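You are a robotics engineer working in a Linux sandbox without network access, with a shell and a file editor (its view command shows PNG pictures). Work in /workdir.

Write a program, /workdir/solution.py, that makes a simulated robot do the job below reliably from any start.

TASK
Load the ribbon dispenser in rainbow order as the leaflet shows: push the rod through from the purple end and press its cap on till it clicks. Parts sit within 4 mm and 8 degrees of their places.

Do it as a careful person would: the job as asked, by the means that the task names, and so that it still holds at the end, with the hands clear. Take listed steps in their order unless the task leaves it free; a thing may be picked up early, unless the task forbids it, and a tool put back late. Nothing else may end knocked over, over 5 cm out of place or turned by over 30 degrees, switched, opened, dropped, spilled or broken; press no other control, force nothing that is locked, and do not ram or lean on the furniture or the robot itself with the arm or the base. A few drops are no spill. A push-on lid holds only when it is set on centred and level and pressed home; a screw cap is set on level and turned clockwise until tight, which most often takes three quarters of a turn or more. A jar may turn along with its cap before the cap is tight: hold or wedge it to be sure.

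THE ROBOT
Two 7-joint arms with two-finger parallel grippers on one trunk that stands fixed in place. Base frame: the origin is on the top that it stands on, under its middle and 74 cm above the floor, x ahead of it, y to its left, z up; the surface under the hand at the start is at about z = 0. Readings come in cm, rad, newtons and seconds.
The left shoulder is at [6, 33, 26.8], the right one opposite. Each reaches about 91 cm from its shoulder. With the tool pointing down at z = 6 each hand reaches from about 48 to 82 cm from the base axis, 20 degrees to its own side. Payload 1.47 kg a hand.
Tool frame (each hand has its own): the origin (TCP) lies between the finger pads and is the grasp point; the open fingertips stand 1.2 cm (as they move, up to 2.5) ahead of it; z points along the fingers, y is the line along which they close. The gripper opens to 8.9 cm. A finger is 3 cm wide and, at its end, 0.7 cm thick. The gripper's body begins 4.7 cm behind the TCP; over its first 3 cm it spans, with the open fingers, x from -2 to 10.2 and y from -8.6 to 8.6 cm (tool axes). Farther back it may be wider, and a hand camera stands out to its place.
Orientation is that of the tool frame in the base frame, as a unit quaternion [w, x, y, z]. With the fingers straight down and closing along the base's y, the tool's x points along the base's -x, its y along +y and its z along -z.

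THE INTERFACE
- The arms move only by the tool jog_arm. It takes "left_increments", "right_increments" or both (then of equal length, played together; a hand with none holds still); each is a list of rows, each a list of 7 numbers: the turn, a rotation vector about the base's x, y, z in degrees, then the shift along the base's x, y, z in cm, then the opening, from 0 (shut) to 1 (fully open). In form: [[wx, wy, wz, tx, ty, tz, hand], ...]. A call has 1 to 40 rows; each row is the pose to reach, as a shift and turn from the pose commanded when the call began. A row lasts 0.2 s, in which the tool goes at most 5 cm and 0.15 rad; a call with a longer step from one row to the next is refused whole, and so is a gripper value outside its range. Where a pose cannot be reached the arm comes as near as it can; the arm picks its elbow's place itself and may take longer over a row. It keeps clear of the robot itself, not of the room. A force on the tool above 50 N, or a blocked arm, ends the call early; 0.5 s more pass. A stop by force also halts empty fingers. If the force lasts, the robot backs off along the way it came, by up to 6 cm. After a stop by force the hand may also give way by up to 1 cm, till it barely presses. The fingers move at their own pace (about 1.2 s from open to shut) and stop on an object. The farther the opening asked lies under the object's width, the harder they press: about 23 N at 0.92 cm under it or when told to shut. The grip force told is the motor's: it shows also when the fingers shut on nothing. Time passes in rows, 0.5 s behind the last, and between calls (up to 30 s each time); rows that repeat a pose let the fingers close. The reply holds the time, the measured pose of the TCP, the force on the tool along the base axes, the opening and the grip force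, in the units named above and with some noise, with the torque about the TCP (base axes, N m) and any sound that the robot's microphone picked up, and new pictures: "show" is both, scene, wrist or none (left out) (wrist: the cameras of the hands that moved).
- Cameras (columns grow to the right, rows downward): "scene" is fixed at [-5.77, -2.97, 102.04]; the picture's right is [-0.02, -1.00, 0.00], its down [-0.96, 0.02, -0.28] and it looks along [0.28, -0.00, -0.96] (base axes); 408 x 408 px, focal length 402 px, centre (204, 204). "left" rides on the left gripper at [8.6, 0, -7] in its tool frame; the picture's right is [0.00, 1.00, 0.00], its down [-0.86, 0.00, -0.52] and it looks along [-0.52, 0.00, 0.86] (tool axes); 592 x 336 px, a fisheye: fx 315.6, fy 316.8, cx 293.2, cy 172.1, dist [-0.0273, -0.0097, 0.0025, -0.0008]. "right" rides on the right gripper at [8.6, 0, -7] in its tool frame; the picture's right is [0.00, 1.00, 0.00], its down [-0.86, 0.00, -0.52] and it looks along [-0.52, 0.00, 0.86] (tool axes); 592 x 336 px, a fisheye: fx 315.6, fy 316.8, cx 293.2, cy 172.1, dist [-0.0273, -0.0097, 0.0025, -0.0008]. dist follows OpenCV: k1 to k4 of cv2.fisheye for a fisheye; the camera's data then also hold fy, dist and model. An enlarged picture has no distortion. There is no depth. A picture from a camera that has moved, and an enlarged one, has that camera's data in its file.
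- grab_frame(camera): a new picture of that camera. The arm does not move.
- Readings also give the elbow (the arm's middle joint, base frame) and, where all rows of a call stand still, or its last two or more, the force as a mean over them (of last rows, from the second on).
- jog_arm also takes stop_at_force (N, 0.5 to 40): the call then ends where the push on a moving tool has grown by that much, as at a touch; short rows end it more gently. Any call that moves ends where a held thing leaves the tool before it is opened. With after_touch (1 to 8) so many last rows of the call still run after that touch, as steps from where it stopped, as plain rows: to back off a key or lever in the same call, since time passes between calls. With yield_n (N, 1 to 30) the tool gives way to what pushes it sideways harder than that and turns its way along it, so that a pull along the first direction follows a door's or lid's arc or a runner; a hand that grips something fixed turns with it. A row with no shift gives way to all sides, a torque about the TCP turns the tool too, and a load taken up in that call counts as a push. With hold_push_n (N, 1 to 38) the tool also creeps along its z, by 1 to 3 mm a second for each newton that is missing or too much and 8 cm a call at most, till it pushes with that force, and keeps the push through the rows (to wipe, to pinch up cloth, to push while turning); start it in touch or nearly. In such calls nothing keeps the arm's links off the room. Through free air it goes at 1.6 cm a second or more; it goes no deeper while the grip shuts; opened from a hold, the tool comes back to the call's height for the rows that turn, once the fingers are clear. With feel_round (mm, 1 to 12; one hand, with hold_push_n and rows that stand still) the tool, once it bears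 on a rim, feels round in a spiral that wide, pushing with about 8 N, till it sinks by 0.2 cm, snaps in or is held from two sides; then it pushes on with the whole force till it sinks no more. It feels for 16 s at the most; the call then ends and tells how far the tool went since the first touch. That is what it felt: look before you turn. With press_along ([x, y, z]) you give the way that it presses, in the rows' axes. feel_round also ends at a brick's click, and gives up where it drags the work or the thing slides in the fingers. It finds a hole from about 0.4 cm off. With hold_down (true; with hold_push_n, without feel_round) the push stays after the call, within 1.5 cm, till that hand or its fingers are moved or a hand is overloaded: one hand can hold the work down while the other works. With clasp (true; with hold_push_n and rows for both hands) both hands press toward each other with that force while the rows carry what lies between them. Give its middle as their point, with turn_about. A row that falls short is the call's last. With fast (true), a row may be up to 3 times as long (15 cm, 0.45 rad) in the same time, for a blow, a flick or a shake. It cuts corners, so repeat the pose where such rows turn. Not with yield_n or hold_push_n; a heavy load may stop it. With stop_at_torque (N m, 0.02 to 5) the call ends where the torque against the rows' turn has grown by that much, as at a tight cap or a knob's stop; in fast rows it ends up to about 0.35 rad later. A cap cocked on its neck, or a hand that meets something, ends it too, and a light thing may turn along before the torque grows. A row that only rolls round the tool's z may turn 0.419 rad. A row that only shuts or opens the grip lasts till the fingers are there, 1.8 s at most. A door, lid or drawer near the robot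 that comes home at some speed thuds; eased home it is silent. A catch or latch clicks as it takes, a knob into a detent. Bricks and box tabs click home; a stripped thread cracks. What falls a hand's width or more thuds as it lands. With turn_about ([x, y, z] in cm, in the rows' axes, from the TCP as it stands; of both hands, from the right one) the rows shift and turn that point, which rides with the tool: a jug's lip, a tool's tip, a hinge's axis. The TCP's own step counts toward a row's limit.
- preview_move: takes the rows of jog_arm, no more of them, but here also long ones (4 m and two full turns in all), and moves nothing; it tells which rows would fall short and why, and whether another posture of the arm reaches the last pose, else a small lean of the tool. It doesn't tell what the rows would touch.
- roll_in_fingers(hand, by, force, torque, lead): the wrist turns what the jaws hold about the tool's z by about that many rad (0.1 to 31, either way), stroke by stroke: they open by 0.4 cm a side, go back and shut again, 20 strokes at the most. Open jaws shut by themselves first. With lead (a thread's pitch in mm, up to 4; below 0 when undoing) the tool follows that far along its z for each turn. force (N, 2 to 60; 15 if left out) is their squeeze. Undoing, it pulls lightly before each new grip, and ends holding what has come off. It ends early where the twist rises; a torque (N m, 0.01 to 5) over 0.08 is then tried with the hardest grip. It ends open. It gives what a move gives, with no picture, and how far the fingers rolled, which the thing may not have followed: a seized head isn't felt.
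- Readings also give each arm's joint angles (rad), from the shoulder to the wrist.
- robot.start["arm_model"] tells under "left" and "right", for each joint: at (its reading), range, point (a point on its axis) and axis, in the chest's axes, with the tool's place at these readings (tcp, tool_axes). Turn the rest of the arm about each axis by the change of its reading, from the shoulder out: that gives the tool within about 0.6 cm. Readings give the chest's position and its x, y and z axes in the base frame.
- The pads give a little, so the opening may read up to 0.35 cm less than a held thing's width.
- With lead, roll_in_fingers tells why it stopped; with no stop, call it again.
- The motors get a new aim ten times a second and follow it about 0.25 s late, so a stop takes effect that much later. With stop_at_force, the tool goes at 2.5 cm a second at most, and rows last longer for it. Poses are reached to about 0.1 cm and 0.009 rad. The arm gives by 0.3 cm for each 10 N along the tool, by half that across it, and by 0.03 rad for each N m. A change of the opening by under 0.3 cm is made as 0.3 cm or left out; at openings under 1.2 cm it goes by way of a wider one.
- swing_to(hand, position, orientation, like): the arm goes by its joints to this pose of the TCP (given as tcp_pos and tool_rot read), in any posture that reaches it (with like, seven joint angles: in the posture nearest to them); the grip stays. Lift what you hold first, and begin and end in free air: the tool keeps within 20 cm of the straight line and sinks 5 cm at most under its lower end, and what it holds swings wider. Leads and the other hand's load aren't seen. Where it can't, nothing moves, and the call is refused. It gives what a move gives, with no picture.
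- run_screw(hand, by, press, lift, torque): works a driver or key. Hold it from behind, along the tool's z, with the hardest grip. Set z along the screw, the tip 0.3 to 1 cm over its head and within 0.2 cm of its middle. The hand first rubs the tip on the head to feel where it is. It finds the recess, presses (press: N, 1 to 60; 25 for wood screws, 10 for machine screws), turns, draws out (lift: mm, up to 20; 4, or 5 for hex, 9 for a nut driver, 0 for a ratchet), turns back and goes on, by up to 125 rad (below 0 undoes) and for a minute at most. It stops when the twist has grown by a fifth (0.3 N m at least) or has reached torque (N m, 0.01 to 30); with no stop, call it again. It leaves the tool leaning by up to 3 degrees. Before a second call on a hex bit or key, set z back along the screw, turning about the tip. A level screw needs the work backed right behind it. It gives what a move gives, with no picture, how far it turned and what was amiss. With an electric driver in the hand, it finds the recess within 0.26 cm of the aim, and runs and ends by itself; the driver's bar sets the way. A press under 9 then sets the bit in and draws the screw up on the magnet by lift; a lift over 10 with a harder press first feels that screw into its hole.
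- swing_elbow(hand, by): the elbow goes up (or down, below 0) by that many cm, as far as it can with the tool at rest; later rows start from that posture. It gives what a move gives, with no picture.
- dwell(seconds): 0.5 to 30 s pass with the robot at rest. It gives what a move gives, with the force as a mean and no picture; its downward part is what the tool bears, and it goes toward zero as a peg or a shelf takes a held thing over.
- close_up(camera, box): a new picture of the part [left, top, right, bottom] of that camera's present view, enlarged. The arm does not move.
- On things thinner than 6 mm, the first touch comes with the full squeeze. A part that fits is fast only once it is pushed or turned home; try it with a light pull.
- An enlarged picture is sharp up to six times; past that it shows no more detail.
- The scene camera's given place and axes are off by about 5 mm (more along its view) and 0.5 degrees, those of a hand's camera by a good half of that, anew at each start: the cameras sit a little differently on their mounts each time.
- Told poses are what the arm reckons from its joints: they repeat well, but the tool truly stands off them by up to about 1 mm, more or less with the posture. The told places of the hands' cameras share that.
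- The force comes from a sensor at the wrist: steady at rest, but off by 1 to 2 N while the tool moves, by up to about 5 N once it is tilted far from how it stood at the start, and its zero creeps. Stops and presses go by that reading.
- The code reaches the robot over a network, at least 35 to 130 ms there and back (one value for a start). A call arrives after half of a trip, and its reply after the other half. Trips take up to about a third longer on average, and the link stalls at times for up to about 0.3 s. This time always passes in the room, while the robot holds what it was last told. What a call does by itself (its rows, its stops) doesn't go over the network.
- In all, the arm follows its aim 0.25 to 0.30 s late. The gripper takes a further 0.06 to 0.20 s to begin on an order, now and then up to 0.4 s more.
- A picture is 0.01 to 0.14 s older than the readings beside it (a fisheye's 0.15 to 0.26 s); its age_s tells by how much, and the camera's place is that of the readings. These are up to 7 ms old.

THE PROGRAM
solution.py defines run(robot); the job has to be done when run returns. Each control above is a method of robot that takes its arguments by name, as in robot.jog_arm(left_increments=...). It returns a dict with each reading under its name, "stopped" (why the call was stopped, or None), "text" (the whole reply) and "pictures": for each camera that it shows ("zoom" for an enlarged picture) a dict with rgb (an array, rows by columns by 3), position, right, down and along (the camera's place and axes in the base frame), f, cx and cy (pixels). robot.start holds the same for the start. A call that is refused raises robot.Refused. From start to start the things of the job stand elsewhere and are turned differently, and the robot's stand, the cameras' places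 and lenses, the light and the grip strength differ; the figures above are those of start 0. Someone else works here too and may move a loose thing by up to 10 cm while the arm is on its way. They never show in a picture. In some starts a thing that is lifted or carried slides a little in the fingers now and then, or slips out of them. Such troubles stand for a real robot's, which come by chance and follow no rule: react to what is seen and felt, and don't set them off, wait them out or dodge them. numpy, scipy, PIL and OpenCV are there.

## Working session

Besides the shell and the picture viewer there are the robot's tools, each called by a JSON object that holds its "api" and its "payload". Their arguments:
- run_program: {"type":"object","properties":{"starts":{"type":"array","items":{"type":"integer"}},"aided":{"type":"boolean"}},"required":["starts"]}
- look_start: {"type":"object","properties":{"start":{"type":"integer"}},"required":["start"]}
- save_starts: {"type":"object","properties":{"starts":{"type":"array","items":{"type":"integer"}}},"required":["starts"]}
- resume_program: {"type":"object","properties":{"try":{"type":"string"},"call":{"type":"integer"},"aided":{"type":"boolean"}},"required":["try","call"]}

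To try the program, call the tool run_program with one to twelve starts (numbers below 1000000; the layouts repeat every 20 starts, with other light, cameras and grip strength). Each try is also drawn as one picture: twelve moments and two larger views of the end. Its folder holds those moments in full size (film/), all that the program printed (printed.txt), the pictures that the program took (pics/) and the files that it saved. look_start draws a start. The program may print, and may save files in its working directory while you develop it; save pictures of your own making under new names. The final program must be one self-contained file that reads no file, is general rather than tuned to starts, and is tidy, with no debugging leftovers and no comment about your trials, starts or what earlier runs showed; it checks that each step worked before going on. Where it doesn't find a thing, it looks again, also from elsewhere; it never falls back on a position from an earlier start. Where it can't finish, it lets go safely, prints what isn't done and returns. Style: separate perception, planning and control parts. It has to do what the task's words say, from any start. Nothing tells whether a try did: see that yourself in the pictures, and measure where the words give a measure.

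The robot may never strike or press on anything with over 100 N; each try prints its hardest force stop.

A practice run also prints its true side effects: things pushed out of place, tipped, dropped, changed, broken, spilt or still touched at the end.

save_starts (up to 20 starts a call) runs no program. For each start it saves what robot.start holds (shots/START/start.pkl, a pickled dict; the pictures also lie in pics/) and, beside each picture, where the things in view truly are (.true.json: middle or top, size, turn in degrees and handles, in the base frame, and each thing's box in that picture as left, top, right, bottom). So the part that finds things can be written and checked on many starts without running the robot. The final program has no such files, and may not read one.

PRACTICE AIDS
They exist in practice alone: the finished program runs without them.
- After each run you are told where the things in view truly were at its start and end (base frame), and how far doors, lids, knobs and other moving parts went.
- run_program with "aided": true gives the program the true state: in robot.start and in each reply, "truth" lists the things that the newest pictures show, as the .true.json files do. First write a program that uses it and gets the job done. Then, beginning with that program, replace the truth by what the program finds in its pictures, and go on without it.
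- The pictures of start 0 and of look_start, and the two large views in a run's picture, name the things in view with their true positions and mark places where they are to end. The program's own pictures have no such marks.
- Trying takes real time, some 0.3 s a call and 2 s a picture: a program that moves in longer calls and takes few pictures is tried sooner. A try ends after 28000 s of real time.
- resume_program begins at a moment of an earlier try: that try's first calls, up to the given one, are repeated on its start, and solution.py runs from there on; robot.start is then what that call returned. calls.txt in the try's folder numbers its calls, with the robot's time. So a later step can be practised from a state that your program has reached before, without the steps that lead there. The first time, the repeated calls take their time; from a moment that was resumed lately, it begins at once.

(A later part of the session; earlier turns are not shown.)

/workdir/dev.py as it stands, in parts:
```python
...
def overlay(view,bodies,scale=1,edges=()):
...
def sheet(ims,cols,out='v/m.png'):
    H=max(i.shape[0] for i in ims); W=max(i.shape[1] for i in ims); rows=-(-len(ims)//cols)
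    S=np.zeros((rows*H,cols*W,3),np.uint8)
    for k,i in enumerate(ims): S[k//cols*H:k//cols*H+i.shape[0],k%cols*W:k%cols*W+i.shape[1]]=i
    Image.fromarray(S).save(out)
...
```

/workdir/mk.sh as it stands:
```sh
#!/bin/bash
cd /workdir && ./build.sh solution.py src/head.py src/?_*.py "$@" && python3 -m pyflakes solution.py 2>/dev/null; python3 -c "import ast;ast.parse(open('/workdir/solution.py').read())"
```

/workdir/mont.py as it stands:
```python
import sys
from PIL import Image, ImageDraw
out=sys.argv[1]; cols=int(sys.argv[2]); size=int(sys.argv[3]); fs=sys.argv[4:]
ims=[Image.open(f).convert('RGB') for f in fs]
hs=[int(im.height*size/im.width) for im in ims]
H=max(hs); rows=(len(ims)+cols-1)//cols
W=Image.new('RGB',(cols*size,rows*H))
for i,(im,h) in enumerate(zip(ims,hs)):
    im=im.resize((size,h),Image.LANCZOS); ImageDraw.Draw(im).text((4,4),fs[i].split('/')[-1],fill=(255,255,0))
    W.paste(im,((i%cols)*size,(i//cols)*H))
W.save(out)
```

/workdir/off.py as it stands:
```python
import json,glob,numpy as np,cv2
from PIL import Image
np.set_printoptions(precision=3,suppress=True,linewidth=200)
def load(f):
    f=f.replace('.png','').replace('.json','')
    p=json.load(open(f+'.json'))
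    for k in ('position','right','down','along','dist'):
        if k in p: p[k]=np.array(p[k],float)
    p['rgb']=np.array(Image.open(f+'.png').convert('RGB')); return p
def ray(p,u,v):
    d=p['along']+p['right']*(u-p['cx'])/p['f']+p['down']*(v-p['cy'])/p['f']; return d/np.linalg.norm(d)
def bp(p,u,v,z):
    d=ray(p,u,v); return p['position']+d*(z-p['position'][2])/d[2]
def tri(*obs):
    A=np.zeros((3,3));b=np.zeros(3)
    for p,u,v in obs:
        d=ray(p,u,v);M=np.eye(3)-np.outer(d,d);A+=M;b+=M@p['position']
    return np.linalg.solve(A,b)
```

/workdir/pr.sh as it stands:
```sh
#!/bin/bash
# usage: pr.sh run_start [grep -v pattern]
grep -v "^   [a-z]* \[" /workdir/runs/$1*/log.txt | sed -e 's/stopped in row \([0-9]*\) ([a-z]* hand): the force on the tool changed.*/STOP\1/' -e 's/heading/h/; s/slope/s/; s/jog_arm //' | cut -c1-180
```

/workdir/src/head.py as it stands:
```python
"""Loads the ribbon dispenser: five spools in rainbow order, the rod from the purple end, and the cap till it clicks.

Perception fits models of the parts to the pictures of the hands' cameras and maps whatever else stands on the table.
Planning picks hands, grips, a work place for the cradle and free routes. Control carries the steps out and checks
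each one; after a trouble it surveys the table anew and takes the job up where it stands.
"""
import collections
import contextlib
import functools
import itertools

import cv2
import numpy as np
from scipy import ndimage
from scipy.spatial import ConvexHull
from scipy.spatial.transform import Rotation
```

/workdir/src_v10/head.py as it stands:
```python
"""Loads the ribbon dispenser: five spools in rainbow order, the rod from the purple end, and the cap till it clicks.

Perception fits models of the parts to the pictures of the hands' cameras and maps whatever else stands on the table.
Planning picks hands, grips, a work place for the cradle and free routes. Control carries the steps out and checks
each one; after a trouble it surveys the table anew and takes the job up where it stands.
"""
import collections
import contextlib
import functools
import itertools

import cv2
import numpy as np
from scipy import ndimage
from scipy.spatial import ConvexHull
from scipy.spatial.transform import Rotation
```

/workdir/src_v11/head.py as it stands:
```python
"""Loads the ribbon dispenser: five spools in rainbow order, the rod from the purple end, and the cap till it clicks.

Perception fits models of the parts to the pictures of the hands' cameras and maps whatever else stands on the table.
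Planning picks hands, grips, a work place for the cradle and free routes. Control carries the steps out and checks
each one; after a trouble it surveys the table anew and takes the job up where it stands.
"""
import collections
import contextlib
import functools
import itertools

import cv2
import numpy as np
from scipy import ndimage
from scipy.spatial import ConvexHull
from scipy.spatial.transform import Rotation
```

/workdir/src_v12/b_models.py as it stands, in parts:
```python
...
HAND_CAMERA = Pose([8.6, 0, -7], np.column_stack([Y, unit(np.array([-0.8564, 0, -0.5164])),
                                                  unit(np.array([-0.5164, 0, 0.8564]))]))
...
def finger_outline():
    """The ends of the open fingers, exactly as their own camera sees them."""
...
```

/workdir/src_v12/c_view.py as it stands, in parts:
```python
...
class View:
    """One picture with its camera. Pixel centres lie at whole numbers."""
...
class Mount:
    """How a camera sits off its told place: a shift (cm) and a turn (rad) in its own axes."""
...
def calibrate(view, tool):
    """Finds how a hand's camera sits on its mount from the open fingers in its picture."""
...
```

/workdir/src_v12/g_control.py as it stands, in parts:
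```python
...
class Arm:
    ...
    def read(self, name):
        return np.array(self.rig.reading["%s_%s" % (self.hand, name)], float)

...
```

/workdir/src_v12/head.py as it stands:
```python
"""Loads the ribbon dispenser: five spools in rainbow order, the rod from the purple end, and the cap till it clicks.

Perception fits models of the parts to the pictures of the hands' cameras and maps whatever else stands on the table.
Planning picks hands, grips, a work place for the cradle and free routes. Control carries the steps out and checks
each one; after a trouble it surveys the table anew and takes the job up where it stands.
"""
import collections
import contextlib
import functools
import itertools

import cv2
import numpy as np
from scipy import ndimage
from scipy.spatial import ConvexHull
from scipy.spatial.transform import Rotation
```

{"api": "run_program", "payload": {"starts": [400,404,405,406,411,416,417,419], "aided": true}}

```text
start 400: the program ran to its end; ended at 412 s after 171 calls; force stops 0; side effects: none; picture: runs/048_start400/film.png
truly, at the start (base frame, cm): dispenser cradle middle [12.1, -6.5, 2.9], turned 72.0 degrees; red ribbon spool middle [40.8, -21.3, 4.2], turned 33.0 degrees; orange ribbon spool middle [32.4, -8.1, 4.2], turned 33.0 degrees; yellow ribbon spool middle [43.7, -25.6, 4.2], turned 33.0 degrees; green ribbon spool middle [35.2, -12.5, 4.2], turned 33.0 degrees; blue ribbon spool middle [38.0, -16.9, 4.2], turned 33.0 degrees; wooden rod middle [22.8, -17.8, 2.0], turned 84.0 degrees; purple end cap middle [30.8, 6.4, 1.2], turned 89.0 degrees; leaflet middle [62.0, -5.7, 13.3], turned -92.0 degrees; spool rest middle [38.0, -16.9, 1.8], turned -57.0 degrees; letter a block middle [43.5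, -48.8, 1.4], turned -87.0 degrees; letter o block middle [43.9, -54.0, 1.4], turned -94.0 degrees; letter k block middle [43.5, -59.2, 1.4], turned -90.0 degrees; thumb nut middle [29.0, -48.5, 0.6], turned 0.0 degrees; rod rest middle [22.8, -18.1, 1.1], turned -96.0 degrees; leaflet middle [60.9, -67.0, 13.3], turned -90.0 degrees
truly, at the end (base frame, cm): dispenser cradle middle [24.5, -3.8, 4.2], turned 80.0 degrees; orange ribbon spool middle [32.4, -8.1, 4.2], turned 33.0 degrees; green ribbon spool middle [35.2, -12.5, 4.2], turned 33.0 degrees; blue ribbon spool middle [38.0, -16.9, 4.2], turned 33.0 degrees; wooden rod middle [22.6, -19.8, 2.0], turned -7.0 degrees; purple end cap middle [30.8, 6.4, 1.2], turned 89.0 degrees; rod rest middle [22.8, -18.3, 1.1], turned -96.0 degrees; spool rest middle [38.0, -16.9, 1.8], turned -57.0 degrees; leaflet middle [62.0, -5.7, 13.3], turned -92.0 degrees
#47 DROP cradle [23.10 -1.57 9.13] heading 83.6 slope 3.4
#49 Trouble: dropped.
#79 Trouble: the cradle is not as expected.
#109 Trouble: the cradle is not as expected.
#171 Trouble the cradle is not as expected
STOP same trouble

start 404: the program ran to its end; ended at 298 s after 138 calls; force stops 0; side effects: none; picture: runs/048_start404/film.png
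truly, at the start (base frame, cm): dispenser cradle middle [34.3, 17.6, 2.9], turned -98.0 degrees; red ribbon spool middle [36.7, -10.7, 4.2], turned -3.0 degrees; orange ribbon spool middle [37.5, 4.9, 4.2], turned -3.0 degrees; yellow ribbon spool middle [36.5, -15.9, 4.2], turned -3.0 degrees; green ribbon spool middle [37.2, -0.3, 4.2], turned -3.0 degrees; blue ribbon spool middle [37.0, -5.5, 4.2], turned -3.0 degrees; wooden rod middle [23.8, -0.3, 2.0], turned 90.0 degrees; purple end cap middle [24.6, 21.3, 1.2], turned 91.0 degrees; spool rest middle [37.0, -5.5, 1.8], turned -93.0 degrees; leaflet middle [61.9, 8.1, 13.3], turned -90.0 degrees; rod rest middle [23.8, -0.6, 1.1], turned -90.0 degrees; letter a block middle [43.5, -38.8, 1.4], turned -87.0 degrees; thumb nut middle [29.0, -38.5, 0.6], turned 0.0 degrees; letter o block middle [43.9, -44.0, 1.4], turned -94.0 degrees
truly, at the end (base frame, cm): dispenser cradle middle [35.9, 24.0, 2.9], turned -60.0 degrees; red ribbon spool middle [36.7, -10.7, 4.2], turned -3.0 degrees; orange ribbon spool middle [37.5, 4.9, 4.2], turned -3.0 degrees; yellow ribbon spool middle [36.5, -15.9, 4.2], turned -3.0 degrees; green ribbon spool middle [37.2, -0.3, 4.2], turned -3.0 degrees; blue ribbon spool middle [37.0, -5.5, 4.2], turned -3.0 degrees; wooden rod middle [23.8, -0.3, 2.0], turned 90.0 degrees; purple end cap middle [24.6, 21.3, 1.2], turned 91.0 degrees; rod rest middle [23.8, -0.6, 1.1], turned -90.0 degrees; leaflet middle [61.9, 8.1, 13.3], turned -90.0 degrees; letter a block middle [43.5, -38.8, 1.4], turned -87.0 degrees; letter o block middle [43.9, -44.0, 1.4], turned -94.0 degrees; spool rest middle [37.0, -5.5, 1.8], turned -93.0 degrees; letter k block middle [43.5, -49.2, 1.4],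 turned -90.0 degrees; leaflet middle [60.9, -57.0, 13.3], turned -90.0 degrees; thumb nut middle [29.0, -38.5, 0.6], turned 0.0 degrees
#47 DROP cradle [35.98 18.91 9.02] heading -90.1 slope -6.5
#49 Trouble: dropped.
#90 DROP cradle [39.02 21.27 8.99] heading -95.4 slope -6.5
#92 Trouble: dropped.
STOP cradle placed, all on their rests

start 405: the program ran to its end; ended at 302 s after 138 calls; force stops 0; side effects: none; picture: runs/048_start405/film.png
truly, at the start (base frame, cm): dispenser cradle middle [34.5, 8.9, 2.9], turned 83.0 degrees; red ribbon spool middle [46.7, 1.4, 4.2], turned 3.0 degrees; orange ribbon spool middle [45.9, 17.0, 4.2], turned 3.0 degrees; yellow ribbon spool middle [47.0, -3.8, 4.2], turned 3.0 degrees; green ribbon spool middle [46.2, 11.8, 4.2], turned 3.0 degrees; blue ribbon spool middle [46.5, 6.6, 4.2], turned 3.0 degrees; wooden rod middle [16.6, 6.8, 2.0], turned 50.0 degrees; purple end cap middle [26.8, 6.8, 1.2], turned 85.0 degrees; spool rest middle [46.5, 6.6, 1.8], turned -87.0 degrees; leaflet middle [62.9, 2.1, 13.3], turned -91.0 degrees; rod rest middle [16.4, 6.5, 1.1], turned -130.0 degrees; letter a block middle [43.5, -38.8, 1.4], turned -87.0 degrees
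truly, at the end (base frame, cm): dispenser cradle middle [33.9, -7.9, 2.9], turned 90.0 degrees; red ribbon spool middle [46.7, 1.4, 4.2], turned 3.0 degrees; orange ribbon spool middle [45.9, 17.0, 4.2], turned 3.0 degrees; yellow ribbon spool middle [47.0, -3.8, 4.2], turned 3.0 degrees; green ribbon spool middle [46.2, 11.8, 4.2], turned 3.0 degrees; blue ribbon spool middle [46.5, 6.6, 4.2], turned 3.0 degrees; wooden rod middle [16.6, 6.8, 2.0], turned 50.0 degrees; purple end cap middle [26.8, 6.8, 1.2], turned 85.0 degrees; spool rest middle [46.5, 6.6, 1.8], turned -87.0 degrees; rod rest middle [16.4, 6.5, 1.1], turned -130.0 degrees; leaflet middle [62.9, 2.1, 13.3], turned -91.0 degrees; thumb nut middle [29.0, -38.5, 0.6], turned 0.0 degrees; letter a block middle [43.5, -38.8, 1.4], turned -87.0 degrees; letter o block middle [43.9, -44.0, 1.4], turned -94.0 degrees; letter k block middle [43.5, -49.2, 1.4], turned -90.0 degrees
#47 DROP cradle [34.30 -0.92 8.92] heading 85.8 slope 1.8
#49 Trouble: dropped.
#90 DROP cradle [34.25 -3.40 8.92] heading 86.1 slope 2.4
#92 Trouble: dropped.
STOP cradle placed, all on their rests

start 406: the program ran to its end; ended at 238 s after 112 calls; force stops 0; side effects: none; picture: runs/048_start406/film.png
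truly, at the start (base frame, cm): dispenser cradle middle [29.6, 2.1, 2.9], turned 88.0 degrees; red ribbon spool middle [39.2, 4.2, 4.2], turned -4.0 degrees; orange ribbon spool middle [40.2, 19.7, 4.2], turned -4.0 degrees; yellow ribbon spool middle [38.8, -1.0, 4.2], turned -4.0 degrees; green ribbon spool middle [39.9, 14.5, 4.2], turned -4.0 degrees; blue ribbon spool middle [39.5, 9.3, 4.2], turned -4.0 degrees; wooden rod middle [17.0, 4.7, 2.0], turned 57.0 degrees; purple end cap middle [19.0, 20.1, 1.2], turned 102.0 degrees; leaflet middle [57.3, 7.9, 13.3], turned -93.0 degrees; spool rest middle [39.5, 9.3, 1.8], turned -94.0 degrees; letter a block middle [38.5, -38.8, 1.4], turned -87.0 degrees; rod rest middle [16.8, 4.4, 1.1], turned -123.0 degrees
truly, at the end (base frame, cm): dispenser cradle middle [29.6, 2.1, 2.9], turned 88.0 degrees; red ribbon spool middle [39.2, 4.2, 4.2], turned -4.0 degrees; orange ribbon spool middle [40.2, 19.7, 4.2], turned -4.0 degrees; yellow ribbon spool middle [38.8, -1.0, 4.2], turned -4.0 degrees; green ribbon spool middle [39.9, 14.5, 4.2], turned -4.0 degrees; blue ribbon spool middle [39.5, 9.3, 4.2], turned -4.0 degrees; wooden rod middle [17.0, 4.7, 2.0], turned 57.0 degrees; purple end cap middle [19.0, 20.1, 1.2], turned 102.0 degrees; spool rest middle [39.5, 9.3, 1.8], turned -94.0 degrees; rod rest middle [16.8, 4.4, 1.1], turned -123.0 degrees; leaflet middle [57.3, 7.9, 13.3], turned -93.0 degrees; letter a block middle [38.5, -38.8, 1.4], turned -87.0 degrees; letter o block middle [38.9, -44.0, 1.4], turned -94.0 degrees; leaflet middle [55.9, -57.0, 13.3], turned -90.0 degrees; letter k block middle [38.5, -49.2, 1.4], turned -90.0 degrees; thumb nut middle [24.0, -38.5, 0.6], turned 0.0 degrees
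#40 Trouble: the cradle is not as expected.
#76 Trouble: the cradle is not as expected.
#112 Trouble the cradle is not as expected
STOP same trouble

start 411: the program ran to its end; ended at 478 s after 235 calls; force stops 0; side effects: none; picture: runs/048_start411/film.png
truly, at the start (base frame, cm): dispenser cradle middle [33.5, -8.7, 2.9], turned -72.0 degrees; red ribbon spool middle [44.9, -2.4, 4.2], turned -3.0 degrees; orange ribbon spool middle [45.8, 13.2, 4.2], turned -3.0 degrees; yellow ribbon spool middle [44.7, -7.6, 4.2], turned -3.0 degrees; green ribbon spool middle [45.5, 8.0, 4.2], turned -3.0 degrees; blue ribbon spool middle [45.2, 2.8, 4.2], turned -3.0 degrees; wooden rod middle [17.8, -2.2, 2.0], turned 77.0 degrees; purple end cap middle [31.9, 15.8, 1.2], turned 117.0 degrees; leaflet middle [62.2, 1.4, 13.3], turned -92.0 degrees; spool rest middle [45.2, 2.8, 1.8], turned -93.0 degrees; letter a block middle [43.5, -43.8, 1.4], turned -87.0 degrees; letter o block middle [43.9, -49.0, 1.4], turned -94.0 degrees; thumb nut middle [29.0, -43.5, 0.6], turned 0.0 degrees; rod rest middle [17.7, -2.5, 1.1], turned -103.0 degrees; letter k block middle [43.5, -54.2, 1.4], turned -90.0 degrees
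truly, at the end (base frame, cm): dispenser cradle middle [33.6, -12.2, 2.9], turned -19.0 degrees; red ribbon spool middle [44.9, -2.4, 4.2], turned -3.0 degrees; orange ribbon spool middle [45.8, 13.2, 4.2], turned -3.0 degrees; yellow ribbon spool middle [44.7, -7.6, 4.2], turned -3.0 degrees; green ribbon spool middle [45.5, 8.0, 4.2], turned -3.0 degrees; blue ribbon spool middle [45.2, 2.8, 4.2], turned -3.0 degrees; wooden rod middle [17.8, -2.2, 2.0], turned 77.0 degrees; purple end cap middle [31.9, 15.8, 1.2], turned 117.0 degrees; spool rest middle [45.2, 2.8, 1.8], turned -93.0 degrees; rod rest middle [17.7, -2.5, 1.1], turned -103.0 degrees; leaflet middle [62.2, 1.4, 13.3], turned -92.0 degrees; thumb nut middle [29.0, -43.5, 0.6], turned 0.0 degrees; letter a block middle [43.5, -43.8, 1.4], turned -87.0 degrees; letter o block middle [43.9, -49.0, 1.4], turned -94.0 degrees; letter k block middle [43.5, -54.2, 1.4], turned -90.0 degrees
#40 Trouble: the cradle is not as expected.
#76 Trouble: the cradle is not as expected.
#123 DROP cradle [33.20 -12.09 8.97] heading -18.6 slope 6.1
#125 Trouble: dropped.
#161 Trouble: the cradle is not as expected.
#197 Trouble: the cradle is not as expected.
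#235 Trouble the cradle is not as expected
STOP same trouble

start 416: the program ran to its end; ended at 330 s after 141 calls; force stops 0; side effects: none; picture: runs/048_start416/film.png
truly, at the start (base frame, cm): dispenser cradle middle [12.9, -9.5, 2.9], turned -69.0 degrees; red ribbon spool middle [42.6, 1.7, 4.2], turned 17.0 degrees; orange ribbon spool middle [37.9, 16.6, 4.2], turned 17.0 degrees; yellow ribbon spool middle [44.1, -3.3, 4.2], turned 17.0 degrees; green ribbon spool middle [39.5, 11.6, 4.2], turned 17.0 degrees; blue ribbon spool middle [41.0, 6.6, 4.2], turned 17.0 degrees; wooden rod middle [30.6, -20.2, 2.0], turned 94.0 degrees; purple end cap middle [27.6, -4.9, 1.2], turned 121.0 degrees; spool rest middle [41.0, 6.6, 1.8], turned -73.0 degrees; rod rest middle [30.6, -20.6, 1.1], turned -86.0 degrees; leaflet middle [60.9, -11.5, 13.3], turned -89.0 degrees; letter a block middle [43.5, -48.8, 1.4], turned -87.0 degrees; thumb nut middle [29.0, -48.5, 0.6], turned 0.0 degrees; letter o block middle [43.9, -54.0, 1.4], turned -94.0 degrees; letter k block middle [43.5, -59.2, 1.4], turned -90.0 degrees
truly, at the end (base frame, cm): dispenser cradle middle [22.4, -14.1, 3.8], turned -21.0 degrees; red ribbon spool middle [42.6, 1.7, 4.2], turned 17.0 degrees; orange ribbon spool middle [37.9, 16.6, 4.2], turned 17.0 degrees; yellow ribbon spool middle [44.1, -3.3, 4.2], turned 17.0 degrees; green ribbon spool middle [39.5, 11.6, 4.2], turned 17.0 degrees; blue ribbon spool middle [41.0, 6.6, 4.2], turned 17.0 degrees; wooden rod middle [31.3, -20.0, 2.0], turned 1.0 degrees; purple end cap middle [27.6, -4.9, 1.2], turned 121.0 degrees; rod rest middle [31.2, -20.5, 1.1], turned -90.0 degrees; spool rest middle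 [41.0, 6.6, 1.8], turned -73.0 degrees; thumb nut middle [29.0, -48.5, 0.6], turned 0.0 degrees; leaflet middle [60.9, -11.5, 13.3], turned -89.0 degrees; letter a block middle [43.5, -48.8, 1.4], turned -87.0 degrees
#49 DROP cradle [20.44 -15.03 8.89] heading -17.9 slope 1.9
#51 Trouble: dropped.
#81 Trouble: the cradle is not as expected.
#111 Trouble: the cradle is not as expected.
#141 Trouble the cradle is not as expected
STOP same trouble

start 417: the program ran to its end; ended at 319 s after 134 calls; force stops 0; side effects: none; picture: runs/048_start417/film.png
truly, at the start (base frame, cm): dispenser cradle middle [27.6, 11.2, 2.9], turned -175.0 degrees; red ribbon spool middle [44.0, 2.0, 4.2], turned 8.0 degrees; orange ribbon spool middle [41.8, 17.4, 4.2], turned 8.0 degrees; yellow ribbon spool middle [44.8, -3.2, 4.2], turned 8.0 degrees; green ribbon spool middle [42.5, 12.3, 4.2], turned 8.0 degrees; blue ribbon spool middle [43.3, 7.1, 4.2], turned 8.0 degrees; wooden rod middle [19.2, -6.4, 2.0], turned 70.0 degrees; purple end cap middle [15.0, 14.0, 1.2], turned 127.0 degrees; leaflet middle [61.6, 2.7, 13.3], turned -86.0 degrees; spool rest middle [43.3, 7.1, 1.8], turned -82.0 degrees; rod rest middle [19.1, -6.8, 1.1], turned -110.0 degrees; letter a block middle [43.5, -38.8, 1.4], turned -87.0 degrees; thumb nut middle [29.0, -38.5, 0.6], turned 0.0 degrees; letter o block middle [43.9, -44.0, 1.4], turned -94.0 degrees
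truly, at the end (base frame, cm): dispenser cradle middle [31.9, -12.0, 2.9], turned 90.0 degrees; red ribbon spool middle [44.0, 2.0, 4.2], turned 8.0 degrees; orange ribbon spool middle [41.8, 17.4, 4.2], turned 8.0 degrees; yellow ribbon spool middle [44.8, -3.2, 4.2], turned 8.0 degrees; green ribbon spool middle [42.5, 12.3, 4.2], turned 8.0 degrees; blue ribbon spool middle [43.3, 7.1, 4.2], turned 8.0 degrees; wooden rod middle [18.5, -7.1, 2.0], turned -6.0 degrees; purple end cap middle [15.0, 14.0, 1.2], turned 127.0 degrees; rod rest middle [18.4, -6.9, 1.1], turned -105.0 degrees; spool rest middle [43.3, 7.1, 1.8], turned -82.0 degrees; thumb nut middle [29.0, -38.5, 0.6], turned 0.0 degrees; letter a block middle [43.5, -38.8, 1.4], turned -87.0 degrees; letter o block middle [43.9, -44.0, 1.4], turned -94.0 degrees; leaflet middle [61.6, 2.7, 13.3], turned -86.0 degrees; letter k block middle [43.5, -49.2, 1.4], turned -90.0 degrees; leaflet middle [60.9, -57.0, 13.3], turned -90.0 degrees
#45 DROP cradle [29.43 6.54 10.81] heading -174.6 slope 0.1
#47 Trouble: dropped.
#86 DROP cradle [31.03 2.92 10.87] heading 175.6 slope -0.1
#88 Trouble: dropped.
STOP cradle placed, all on their rests

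start 419: the program ran to its end; ended at 465 s after 203 calls; force stops 0; side effects: none; picture: runs/048_start419/film.png
truly, at the start (base frame, cm): dispenser cradle middle [13.0, 8.7, 2.9], turned 3.0 degrees; red ribbon spool middle [43.1, -11.9, 4.2], turned 15.0 degrees; orange ribbon spool middle [39.2, 3.2, 4.2], turned 15.0 degrees; yellow ribbon spool middle [44.4, -16.9, 4.2], turned 15.0 degrees; green ribbon spool middle [40.5, -1.8, 4.2], turned 15.0 degrees; blue ribbon spool middle [41.8, -6.9, 4.2], turned 15.0 degrees; wooden rod middle [27.5, -3.0, 2.0], turned 83.0 degrees; purple end cap middle [22.8, 20.0, 1.2], turned 113.0 degrees; spool rest middle [41.8, -6.9, 1.8], turned -75.0 degrees; leaflet middle [61.3, 10.3, 13.3], turned -89.0 degrees; rod rest middle [27.5, -3.4, 1.1], turned -97.0 degrees; letter a block middle [43.5, -38.8, 1.4], turned -87.0 degrees; thumb nut middle [29.0, -38.5, 0.6], turned 0.0 degrees; letter o block middle [43.9, -44.0, 1.4], turned -94.0 degrees
truly, at the end (base frame, cm): dispenser cradle middle [31.1, -0.3, 4.3], turned 82.0 degrees; red ribbon spool middle [43.1, -11.9, 4.2], turned 15.0 degrees; orange ribbon spool middle [39.2, 3.2, 4.2], turned 15.0 degrees; yellow ribbon spool middle [44.4, -16.9, 4.2], turned 15.0 degrees; green ribbon spool middle [40.5, -1.8, 4.2], turned 15.0 degrees; blue ribbon spool middle [41.8, -6.9, 4.2], turned 15.0 degrees; wooden rod middle [27.5, -2.6, 2.0], turned 5.0 degrees; purple end cap middle [22.8, 20.0, 1.2], turned 113.0 degrees; letter a block middle [43.5, -38.8, 1.4], turned -87.0 degrees; letter o block middle [43.9, -44.0, 1.4], turned -94.0 degrees; letter k block middle [43.5, -49.2, 1.4], turned -90.0 degrees; leaflet middle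 [60.9, -57.0, 13.3], turned -90.0 degrees; thumb nut middle [29.0, -38.5, 0.6], turned 0.0 degrees; leaflet middle [61.3, 10.3, 13.3], turned -89.0 degrees; stamp mount middle [33.5, -57.0, 2.0], turned -90.0 degrees; metal frame middle [23.7, -57.0, 1.4], turned -90.0 degrees
#48 DROP cradle [24.60 -16.84 8.47] heading 72.6 slope 12.3
#50 Trouble: dropped.
#91 DROP cradle [29.15 0.46 8.56] heading 80.9 slope 12.5
#93 Trouble: dropped.
#149 Trouble: not found: rod.
#203 Trouble not found: rod
STOP not found
```

```bash
cd /workdir && ./mk.sh; cut -c1-190 runs/048_start406/log.txt | head -60; echo; ./pr.sh 048_start411 | head -50; python3 mont.py v/m.png 4 450 $(ls runs/048_start406/fit*.jpg | head -4) $(ls runs/048_start411/fit*.jpg | head -4)
```

```text
#36 cpu10 survey 6
  seated () missing []
   cradle [29.67 1.85 0.16] heading 88.3 slope 0.1
   red [39.23 3.82 4.45] heading 83.5 slope -2.0
   orange [40.25 19.42 4.30] heading 84.7 slope -1.5
   yellow [38.83 -1.21 4.46] heading 85.5 slope 1.0
   green [39.86 14.17 4.45] heading 84.9 slope -0.7
   blue [39.50 9.01 4.53] heading 85.6 slope -0.2
   rod [12.76 -1.98 1.98] heading 53.8 slope 0.2
   cap [19.06 20.09 0.96] heading -75.8 slope 0.2
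#36 cpu45 place_cradle 
#36 cpu66 approach cradle left c0.0 -> [28.00 -8.00 0.00] heading 90.0 slope 0.0
  fit000 #40 cradle [29.75 2.03 0.09] heading 88.1 slope -0.1 moved [ 0.18 -0.08  0.09] sup [0.36] err [-0.06 -0.16  0.09] 0.1
  fit001 #40 cradle [29.75 2.03 0.08] heading 88.1 slope -0.1 moved [ 0.02 -0.    0.08] sup [0.36] err [-0.06 -0.16  0.08] 0.1
  fit002 #40 cradle [29.76 2.03 0.08] heading 88.1 slope -0.1 moved [-0.32 -0.08  0.08] sup [0.36] err [-0.06 -0.16  0.08] 0.1
  fit003 #40 cradle [29.74 1.91 0.12] heading 87.7 slope -0.1 moved [ 0.56 -0.07  0.12] sup [0.16] err [-0.18 -0.15  0.12] -0.3
  fit004 #40 cradle [29.21 2.06 0.16] heading 88.1 slope -0.1 moved [ 0.2  -0.14  0.16] sup [0.33] err [-0.05  0.39  0.16] 0.1
  fit005 #40 cradle [30.01 2.04 0.16] heading 88.1 slope -0.0 moved [0.2  0.27 0.16] sup [0.36] err [-0.04 -0.41  0.16] 0.1
Trouble: the cradle is not as expected.
#72 cpu74 survey 6
  seated () missing []
   cradle [29.65 1.83 0.19] heading 88.2 slope 0.1
   red [39.23 3.65 4.44] heading 82.1 slope -4.6
   orange [40.29 19.33 4.37] heading 83.1 slope -1.8
   yellow [38.85 -1.22 4.47] heading 85.8 slope 2.1
   green [39.85 14.09 4.51] heading 85.0 slope -1.5
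   blue [39.49 8.96 4.61] heading 85.6 slope 0.2
   rod [12.71 -1.96 1.90] heading 54.6 slope 0.3
   cap [19.06 20.13 1.00] heading -76.7 slope -0.1
#72 cpu98 place_cradle 
#72 cpu111 approach cradle left c0.0 -> [28.00 -8.00 0.00] heading 90.0 slope 0.0
  fit006 #76 cradle [29.76 2.01 0.23] heading 87.9 slope -0.1 moved [ 0.19 -0.1   0.23] sup [0.36] err [-0.08 -0.16  0.23] -0.1
  fit007 #76 cradle [29.50 1.99 0.06] heading 88.1 slope -0.1 moved [-0.    0.    0.06] sup [0.34] err [-0.11  0.1   0.06] 0.1
  fit008 #76 cradle [29.77 1.99 0.17] heading 88.0 slope -0.1 moved [-0.33 -0.11  0.17] sup [0.37] err [-0.1  -0.17  0.17] 0.0
  fit009 #76 cradle [29.51 1.87 0.17] heading 88.1 slope -0.1 moved [0.54 0.14 0.17] sup [0.18] err [-0.23  0.08  0.16] 0.1
  fit010 #76 cradle [29.22 2.01 0.18] heading 88.1 slope -0.1 moved [ 0.17 -0.17  0.18] sup [0.34] err [-0.1   0.37  0.18] 0.1
  fit011 #76 cradle [30.03 2.00 0.22] heading 88.0 slope -0.1 moved [0.18 0.23 0.22] sup [0.36] err [-0.08 -0.43  0.22] 0.0
Trouble: the cradle is not as expected.
#108 cpu117 survey 6
  seated () missing []
   cradle [29.64 1.79 0.25] heading 88.2 slope 0.2
   red [39.23 3.60 4.50] heading 81.1 slope -6.0
   orange [40.32 19.35 4.33] heading 81.2 slope -2.2
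   yellow [38.85 -1.20 4.49] heading 85.5 slope 3.2
   green [39.85 14.04 4.54] heading 83.9 slope -2.1
   blue [39.50 8.93 4.67] heading 84.8 slope -0.0
   rod [12.66 -1.97 1.89] heading 55.4 slope -0.2
   cap [19.06 20.09 1.04] heading -76.5 slope -0.5
#108 cpu144 place_cradle 
#108 cpu160 approach cradle left c0.0 -> [30.00 -20.00 0.00] heading 90.0 slope 0.0
  fit012 #112 cradle [29.72 2.04 0.28] heading 88.1 slope 0.1 moved [ 0.25 -0.07  0.28] sup [0.13] err [-0.06 -0.12  0.28] 0.1
  fit013 #112 cradle [29.72 2.05 0.29] heading 88.1 slope -0.0 moved [-0.06  0.01  0.17] sup [0.13] err [-0.05 -0.12  0.29] 0.1
  fit014 #112 cradle [29.74 2.57 0.22] heading 88.0 slope 0.0 moved [ 0.29 -0.08  0.22] sup [0.3] err [ 0.48 -0.12  0.22] 0.0
  fit015 #112 cradle [29.74 1.88 0.02] heading 88.6 slope -0.0 moved [ 0.59 -0.09  0.02] sup [0.16] err [-0.22 -0.14  0.02] 0.6
  fit016 #112 cradle [29.44 2.23 0.10] heading 87.7 slope -0.0 moved [ 0.43 -0.39  0.1 ] sup [0.15] err [0.13 0.17 0.1 ] -0.3
  fit017 #112 cradle [29.87 2.53 0.08] heading 89.2 slope 0.1 moved [0.75 0.4  0.08] sup [0.23] err [ 0.43 -0.26  0.08] 1.2
Trouble the cradle is not as expected

#36 cpu10 survey 6
  seated () missing []
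#36 cpu63 place_cradle 
#36 cpu83 approach cradle right c0.0 -> [32.00 -18.00 0.00] h 90.0 s 0.0
  fit000 #40 cradle [33.54 -8.60 0.16] h -71.9 s -0.0 moved [0.02 0.06 0.16] sup [0.29] err [-0.08  0.06  0.16] 0.1
  fit001 #40 cradle [33.37 -8.66 0.21] h -72.6 s -0.0 moved [ 0.03 -0.03  0.09] sup [0.3] err [-0.07 -0.11  0.21] -0.6
  fit002 #40 cradle [33.36 -8.66 0.16] h -72.6 s -0.0 moved [-0.48 -0.12  0.16] sup [0.29] err [-0.08 -0.12  0.16] -0.6
  fit003 #40 cradle [33.57 -8.56 0.11] h -72.4 s -0.0 moved [0.48 0.11 0.11] sup [0.33] err [-0.12  0.11  0.11] -0.4
  fit004 #40 cradle [33.58 -8.59 0.15] h -72.4 s -0.0 moved [ 0.01 -0.5   0.15] sup [0.31] err [-0.08  0.11  0.15] -0.4
  fit005 #40 cradle [33.34 -8.63 0.09] h -72.4 s 0.0 moved [-0.02  0.46  0.09] sup [0.32] err [-0.11 -0.13  0.09] -0.4
Trouble: the cradle is not as expected.
#72 cpu91 survey 6
  seated () missing []
#72 cpu121 place_cradle 
#72 cpu135 approach cradle right c0.0 -> [32.00 -18.00 0.00] h 90.0 s 0.0
  fit006 #76 cradle [33.57 -8.59 0.13] h -72.2 s -0.0 moved [0.01 0.11 0.13] sup [0.3] err [-0.08  0.1   0.13] -0.2
  fit007 #76 cradle [33.38 -8.65 0.19] h -72.5 s -0.1 moved [ 0.01 -0.01  0.07] sup [0.29] err [-0.08 -0.1   0.19] -0.5
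  fit008 #76 cradle [33.37 -8.65 0.12] h -72.6 s -0.0 moved [-0.49 -0.1   0.12] sup [0.27] err [-0.08 -0.11  0.12] -0.6
  fit009 #76 cradle [33.56 -8.59 0.19] h -72.5 s -0.1 moved [0.51 0.1  0.19] sup [0.27] err [-0.08  0.09  0.19] -0.5
  fit010 #76 cradle [33.58 -8.58 0.10] h -72.5 s -0.0 moved [ 0.   -0.48  0.1 ] sup [0.28] err [-0.09  0.12  0.1 ] -0.5
  fit011 #76 cradle [33.36 -8.64 0.09] h -72.4 s -0.0 moved [-0.    0.49  0.09] sup [0.27] err [-0.1  -0.12  0.09] -0.4
Trouble: the cradle is not as expected.
#108 cpu142 survey 6
  seated () missing []
#108 cpu169 place_cradle 
#108 cpu186 approach cradle right c0.0 -> [32.00 -18.00 0.00] h 90.0 s 0.0
  fit012 #112 cradle [33.52 -9.05 0.26] h -72.4 s 0.1 moved [ 0.42 -0.09  0.26] sup [0.45] err [ 0.34 -0.09  0.25] -0.4
  fit013 #112 cradle [33.48 -8.63 0.45] h -72.5 s 0.1 moved [ 0.01 -0.    0.33] sup [0.47] err [-0.08 -0.    0.45] -0.5
  fit014 #112 cradle [33.56 -9.06 0.24] h -71.8 s 0.1 moved [-0.06 -0.05  0.24] sup [0.39] err [ 0.35 -0.05  0.24] 0.2
  fit015 #112 cradle [33.46 -8.63 0.62] h -72.5 s 0.2 moved [ 0.5  -0.02  0.62] sup [0.83] err [-0.09 -0.02  0.62] -0.5
  fit016 #114 cradle [33.41 -8.65 0.62] h -72.5 s 0.2 moved [ 0.01 -0.05  0.01] sup [0.82] err [-0.08 -0.07  0.62] -0.5
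   #116 t239 right p[33.36 -8.66  4.21] f[ 0.  -0.3 -0.1] gap 7.60  
  fit017 #120 cradle [33.33 -8.61 8.88] h -72.5 s 0.3 moved [-0.03 -0.02  0.02] sup [0.8] err [-0.12 -0.03  0.68] -0.5
DROP cradle [33.20 -12.09 8.97] h -18.6 s 6.1
Trouble: dropped.
#125 cpu189 put_back right
#157 cpu196 survey 6
  seated () missing []
#157 cpu229 place_cradle 
#157 cpu247 approach cradle right c0.0 -> [32.00 -18.00 0.00] h 90.0 s 0.0
  fit018 #161 cradle [33.52 -12.09 0.09] h -18.8 s 0.0 moved [-0.06  0.09  0.09] sup [0.32] err [-0.11  0.08  0.09] 0.2
  fit019 #161 cradle [33.53 -12.09 0.17] h -18.9 s 0.0 moved [0.03 0.01 0.05] sup [0.31] err [-0.1   0.08  0.17] 0.1
  fit020 #161 cradle [34.17 -12.37 0.04] h -17.9 s -0.0 moved [0.14 0.04 0.04] sup [0.01] err [0.59 0.02 0.04] 1.1
  fit021 #161 cradle [33.52 -12.06 0.10] h -19.2 s -0.0 moved [0.43 0.11 0.1 ] sup [0.3] err [-0.12  0.11  0.1 ] -0.2
  fit022 #161 cradle [33.53 -12.06 0.07] h -19.2 s 0.0 moved [-0.06 -0.48  0.07] sup [0.31] err [-0.11  0.11  0.07] -0.2
  fit023 #161 cradle [33.45 -12.28 0.06] h -19.2 s 0.0 moved [-0.07  0.48  0.06] sup [0.3] err [-0.12 -0.12  0.06] -0.2
Trouble: the cradle is not as expected.
#193 cpu256 survey 6
  seated () missing []
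#193 cpu279 place_cradle 
```

View /workdir/v/m.png

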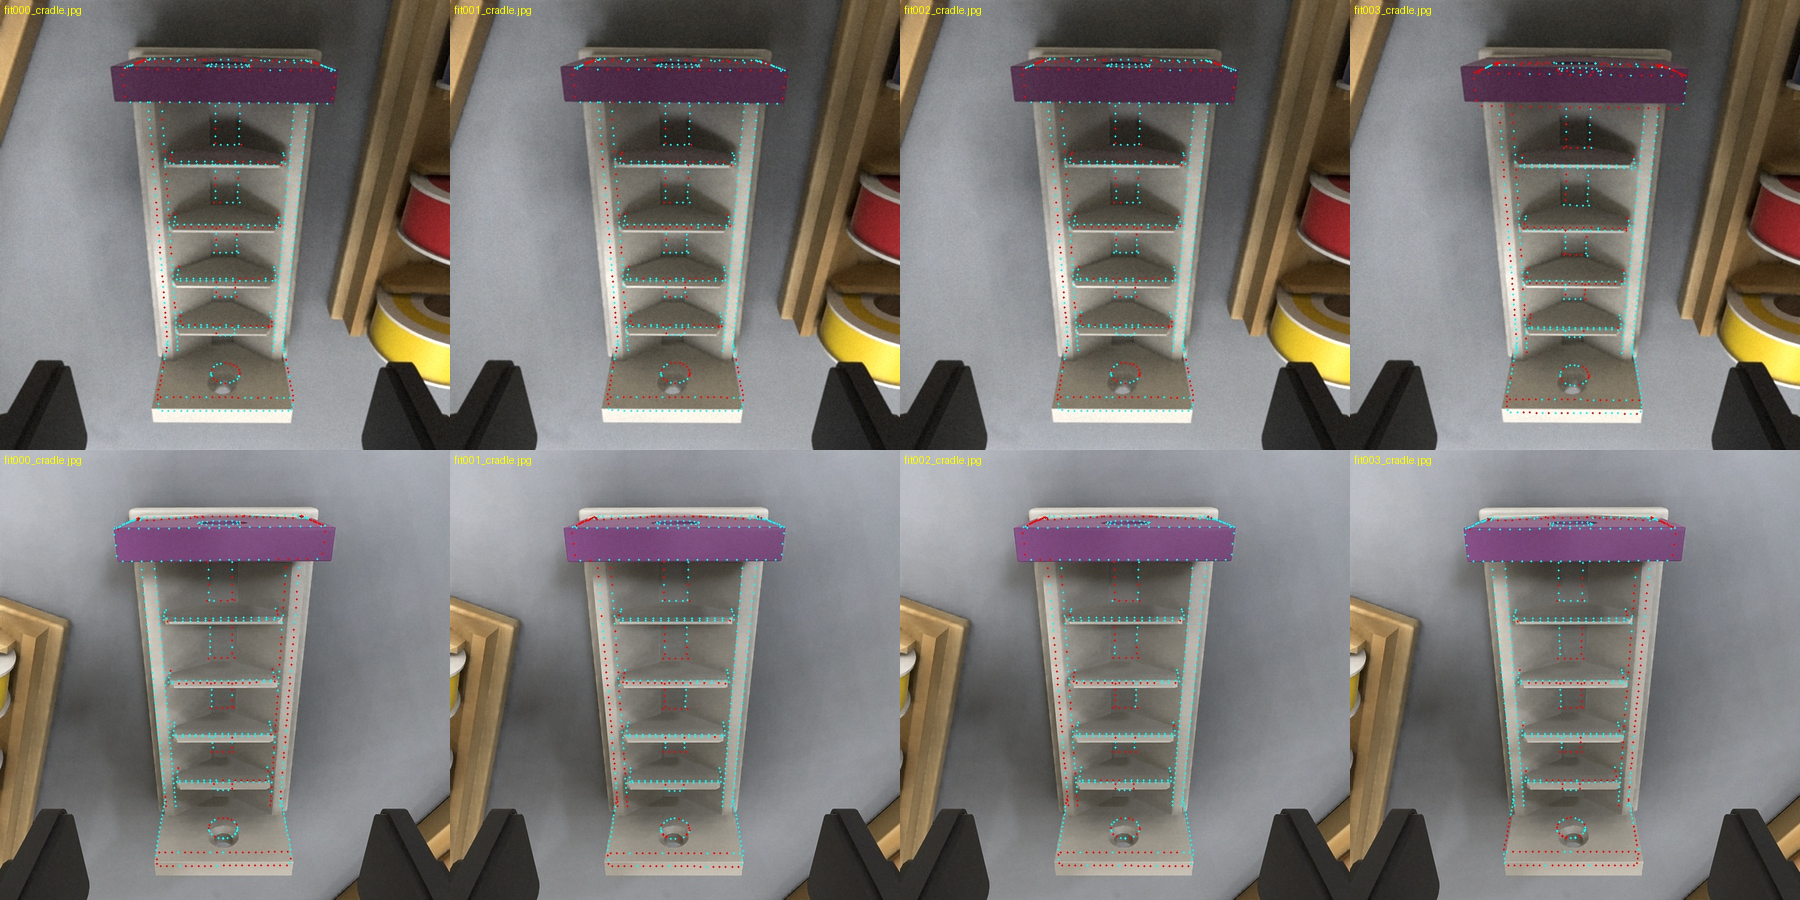

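```bash
cd /workdir && cat > q24.py <<'E'
exec(open('dev.py').read())
def cal_cases(pat):
    for d in sorted(glob.glob('runs/'+pat)):
        files=sorted(glob.glob(d+'/pics/*.png'),key=lambda s:int(s.split('/')[-1].split('_')[0])); seen=set()
        for i,f in enumerate(files[:40]):
            h=f.split('_')[-1][:-4]
            if h in('left','right') and h not in seen and i+1<len(files) and 'zoom' in files[i+1] and '/000_' not in f:
                seen.add(h); yield d[5:],h,f,files[i+1]
def cal_view(f,z):
    m=Mount(.2,.004); rgb=load(f)['rgb'].reshape(-1,3)+1.0
    m.balance=(1/np.median(rgb/rgb.mean(1,keepdims=True),0)).astype(np.float32)
    return View(load(z),m),View(load(f),m).told*HAND_CAMERA.inverse
if __name__=='__main__':
    ims=[]
    for pat in sys.argv[1:]:
        for d,h,f,z in cal_cases(pat):
            v,tool=cal_view(f,z); s=calibrate(v,tool); print(d,h,'%.2f'%s,v.mount.error[:3],np.degrees(v.mount.error[3:]),v.rgb.shape,'med %.2f'%np.median(v.hsv[...,2]))
            if s<0.7: ims.append(overlay(v,[(finger_outline(),tool)]))
    if ims: sheet(ims[:6],3)
E
python3 q24.py '048_*' '045_*' '046_*'
```

```text
048_start400 left 0.76 [-0.13   0.133 -0.068] [-0.061  0.064  0.141] (592, 592, 3) med 0.44
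048_start400 right 0.77 [-0.22  -0.178 -0.35 ] [ 0.012 -0.01   0.042] (592, 592, 3) med 0.43
048_start404 left 0.81 [-0.261 -0.07  -0.515] [ 0.01  -0.066 -0.063] (592, 592, 3) med 0.46
048_start404 right 0.82 [-0.515  0.012 -0.32 ] [-0.041 -0.185 -0.043] (592, 592, 3) med 0.47
048_start405 left 0.76 [ 0.105  0.134 -0.342] [-0.077  0.021  0.102] (592, 592, 3) med 0.44
048_start405 right 0.80 [ 0.074  0.098 -0.164] [ 0.001  0.122 -0.018] (592, 592, 3) med 0.43
048_start406 left 0.26 [0.022 0.188 0.031] [-0.043  0.013 -0.02 ] (592, 592, 3) med 0.49
048_start406 right 0.84 [-0.11  -0.38  -0.071] [ 0.045 -0.007  0.013] (592, 592, 3) med 0.51
048_start411 left 0.76 [ 0.261  0.136 -0.145] [-0.029  0.087 -0.002] (592, 592, 3) med 0.40
048_start411 right 0.36 [-0.105  0.093  0.033] [-0.039 -0.026  0.023] (592, 592, 3) med 0.44
048_start416 left 0.75 [0.257 0.333 0.227] [-0.111  0.054 -0.146] (592, 592, 3) med 0.34
048_start416 right 0.83 [ 0.389  0.315 -0.487] [-0.087  0.018 -0.095] (592, 592, 3) med 0.41
048_start417 left 0.80 [-0.014  0.025 -0.128] [-0.022  0.02   0.151] (592, 592, 3) med 0.39
048_start417 right 0.82 [-0.054  0.028  0.157] [ 0.006 -0.036  0.026] (592, 592, 3) med 0.43
048_start419 left 0.84 [ 0.012 -0.133  0.117] [ 0.045  0.026 -0.052] (592, 592, 3) med 0.46
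048_start419 right 0.81 [0.023 0.292 0.183] [-0.081  0.07   0.249] (592, 592, 3) med 0.50
045_start300 left 0.76 [ 0.137 -0.037  0.373] [-0.028  0.094  0.167] (592, 592, 3) med 0.46
045_start300 right 0.78 [ 0.087 -0.238  0.396] [ 0.109 -0.089 -0.083] (592, 592, 3) med 0.43
045_start301 left 0.79 [ 0.058 -0.011 -0.117] [0.039 0.146 0.165] (592, 592, 3) med 0.40
045_start301 right 0.82 [-0.028 -0.165 -0.789] [-0.066 -0.015  0.031] (592, 592, 3) med 0.38
045_start302 left 0.83 [-0.13  -0.208  0.19 ] [0.048 0.026 0.169] (592, 592, 3) med 0.38
045_start302 right 0.85 [ 0.153 -0.486  0.06 ] [ 0.098 -0.058 -0.084] (592, 592, 3) med 0.41
045_start303 left 0.78 [ 0.256 -0.15  -0.248] [-0.004  0.149  0.152] (592, 592, 3) med 0.38
045_start303 right 0.80 [ 0.195 -0.064  0.587] [ 0.036 -0.082 -0.108] (592, 592, 3) med 0.47
045_start304 left 0.80 [0.157 0.168 0.113] [-0.051 -0.023 -0.196] (592, 592, 3) med 0.40
045_start304 right 0.82 [ 0.036 -0.221 -0.39 ] [-0.02   0.022  0.054] (592, 592, 3) med 0.48
045_start305 left 0.73 [ 0.089  0.003 -0.115] [ 0.009  0.035 -0.021] (592, 592, 3) med 0.43
045_start305 right 0.82 [ 0.168 -0.107 -0.429] [-0.026 -0.01  -0.101] (592, 592, 3) med 0.47
045_start306 left 0.83 [-0.024  0.112  0.487] [0.005 0.054 0.065] (592, 592, 3) med 0.46
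045_start306 right 0.80 [-0.007 -0.183 -0.199] [ 0.031 -0.018  0.169] (592, 592, 3) med 0.49
045_start307 left 0.80 [ 0.091 -0.159 -0.624] [0.033 0.117 0.29 ] (592, 592, 3) med 0.44
045_start307 right 0.82 [ 0.008 -0.037 -0.016] [ 0.033 -0.002  0.043] (592, 592, 3) med 0.53
045_start308 left 0.81 [-0.136  0.131 -0.164] [-0.049 -0.078  0.164] (592, 592, 3) med 0.42
045_start308 right 0.81 [0.004 0.165 0.239] [-0.042 -0.002  0.137] (592, 592, 3) med 0.49
045_start309 left 0.77 [ 0.06  -0.134 -0.365] [-0.009 -0.009  0.102] (592, 592, 3) med 0.55
045_start309 right 0.81 [ 0.179 -0.228  0.515] [0.076 0.099 0.192] (592, 592, 3) med 0.52
046_start310 left 0.83 [-0.082 -0.361  0.138] [0.096 0.073 0.249] (592, 592, 3) med 0.43
046_start310 right 0.81 [-0.141  0.137 -0.157] [-0.057 -0.119 -0.127] (592, 592, 3) med 0.47
046_start311 left 0.80 [0.224 0.257 0.508] [-0.019  0.148  0.186] (592, 592, 3) med 0.41
046_start311 right 0.77 [ 0.094 -0.039 -0.368] [-0.046  0.003 -0.068] (592, 592, 3) med 0.46
046_start312 left 0.79 [-0.091  0.156  0.577] [ 0.008 -0.031  0.005] (592, 592, 3) med 0.40
046_start312 right 0.81 [-0.104 -0.183 -0.175] [-0.017 -0.04   0.072] (592, 592, 3) med 0.53
046_start313 left 0.83 [-0.209  0.019  0.295] [ 0.034 -0.056 -0.023] (592, 592, 3) med 0.48
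046_start313 right 0.76 [ 0.081  0.015 -0.242] [-0.04  -0.1   -0.084] (592, 592, 3) med 0.42
046_start314 left 0.80 [ 0.026 -0.009 -0.051] [-0.039  0.087  0.099] (592, 592, 3) med 0.49
046_start314 right 0.83 [-0.15  -0.194 -0.101] [-0.013 -0.147  0.019] (592, 592, 3) med 0.49
046_start315 left 0.83 [ 0.1   -0.177  0.27 ] [0.129 0.115 0.133] (592, 592, 3) med 0.45
046_start315 right 0.80 [-0.039 -0.072 -0.195] [ 0.042 -0.102 -0.033] (592, 592, 3) med 0.44
046_start316 left 0.78 [0.057 0.034 0.194] [-0.001  0.018 -0.031] (592, 592, 3) med 0.39
046_start316 right 0.80 [-0.191  0.06   0.224] [-0.062 -0.017  0.018] (592, 592, 3) med 0.39
046_start317 left 0.80 [-0.064  0.108 -0.068] [0.018 0.039 0.158] (592, 592, 3) med 0.43
046_start317 right 0.82 [ 0.045 -0.141 -0.205] [-0.037 -0.06  -0.089] (592, 592, 3) med 0.42
046_start318 left 0.82 [ 0.075  0.226 -0.584] [-0.114  0.032 -0.004] (592, 592, 3) med 0.38
046_start318 right 0.84 [-0.325 -0.087  0.16 ] [ 0.11  -0.122  0.319] (592, 592, 3) med 0.51
046_start319 left 0.81 [ 0.059  0.08  -0.136] [-0.019  0.057  0.006] (592, 592, 3) med 0.42
046_start319 right 0.80 [ 0.233 -0.042  0.057] [-0.    -0.024 -0.026] (592, 592, 3) med 0.43
```

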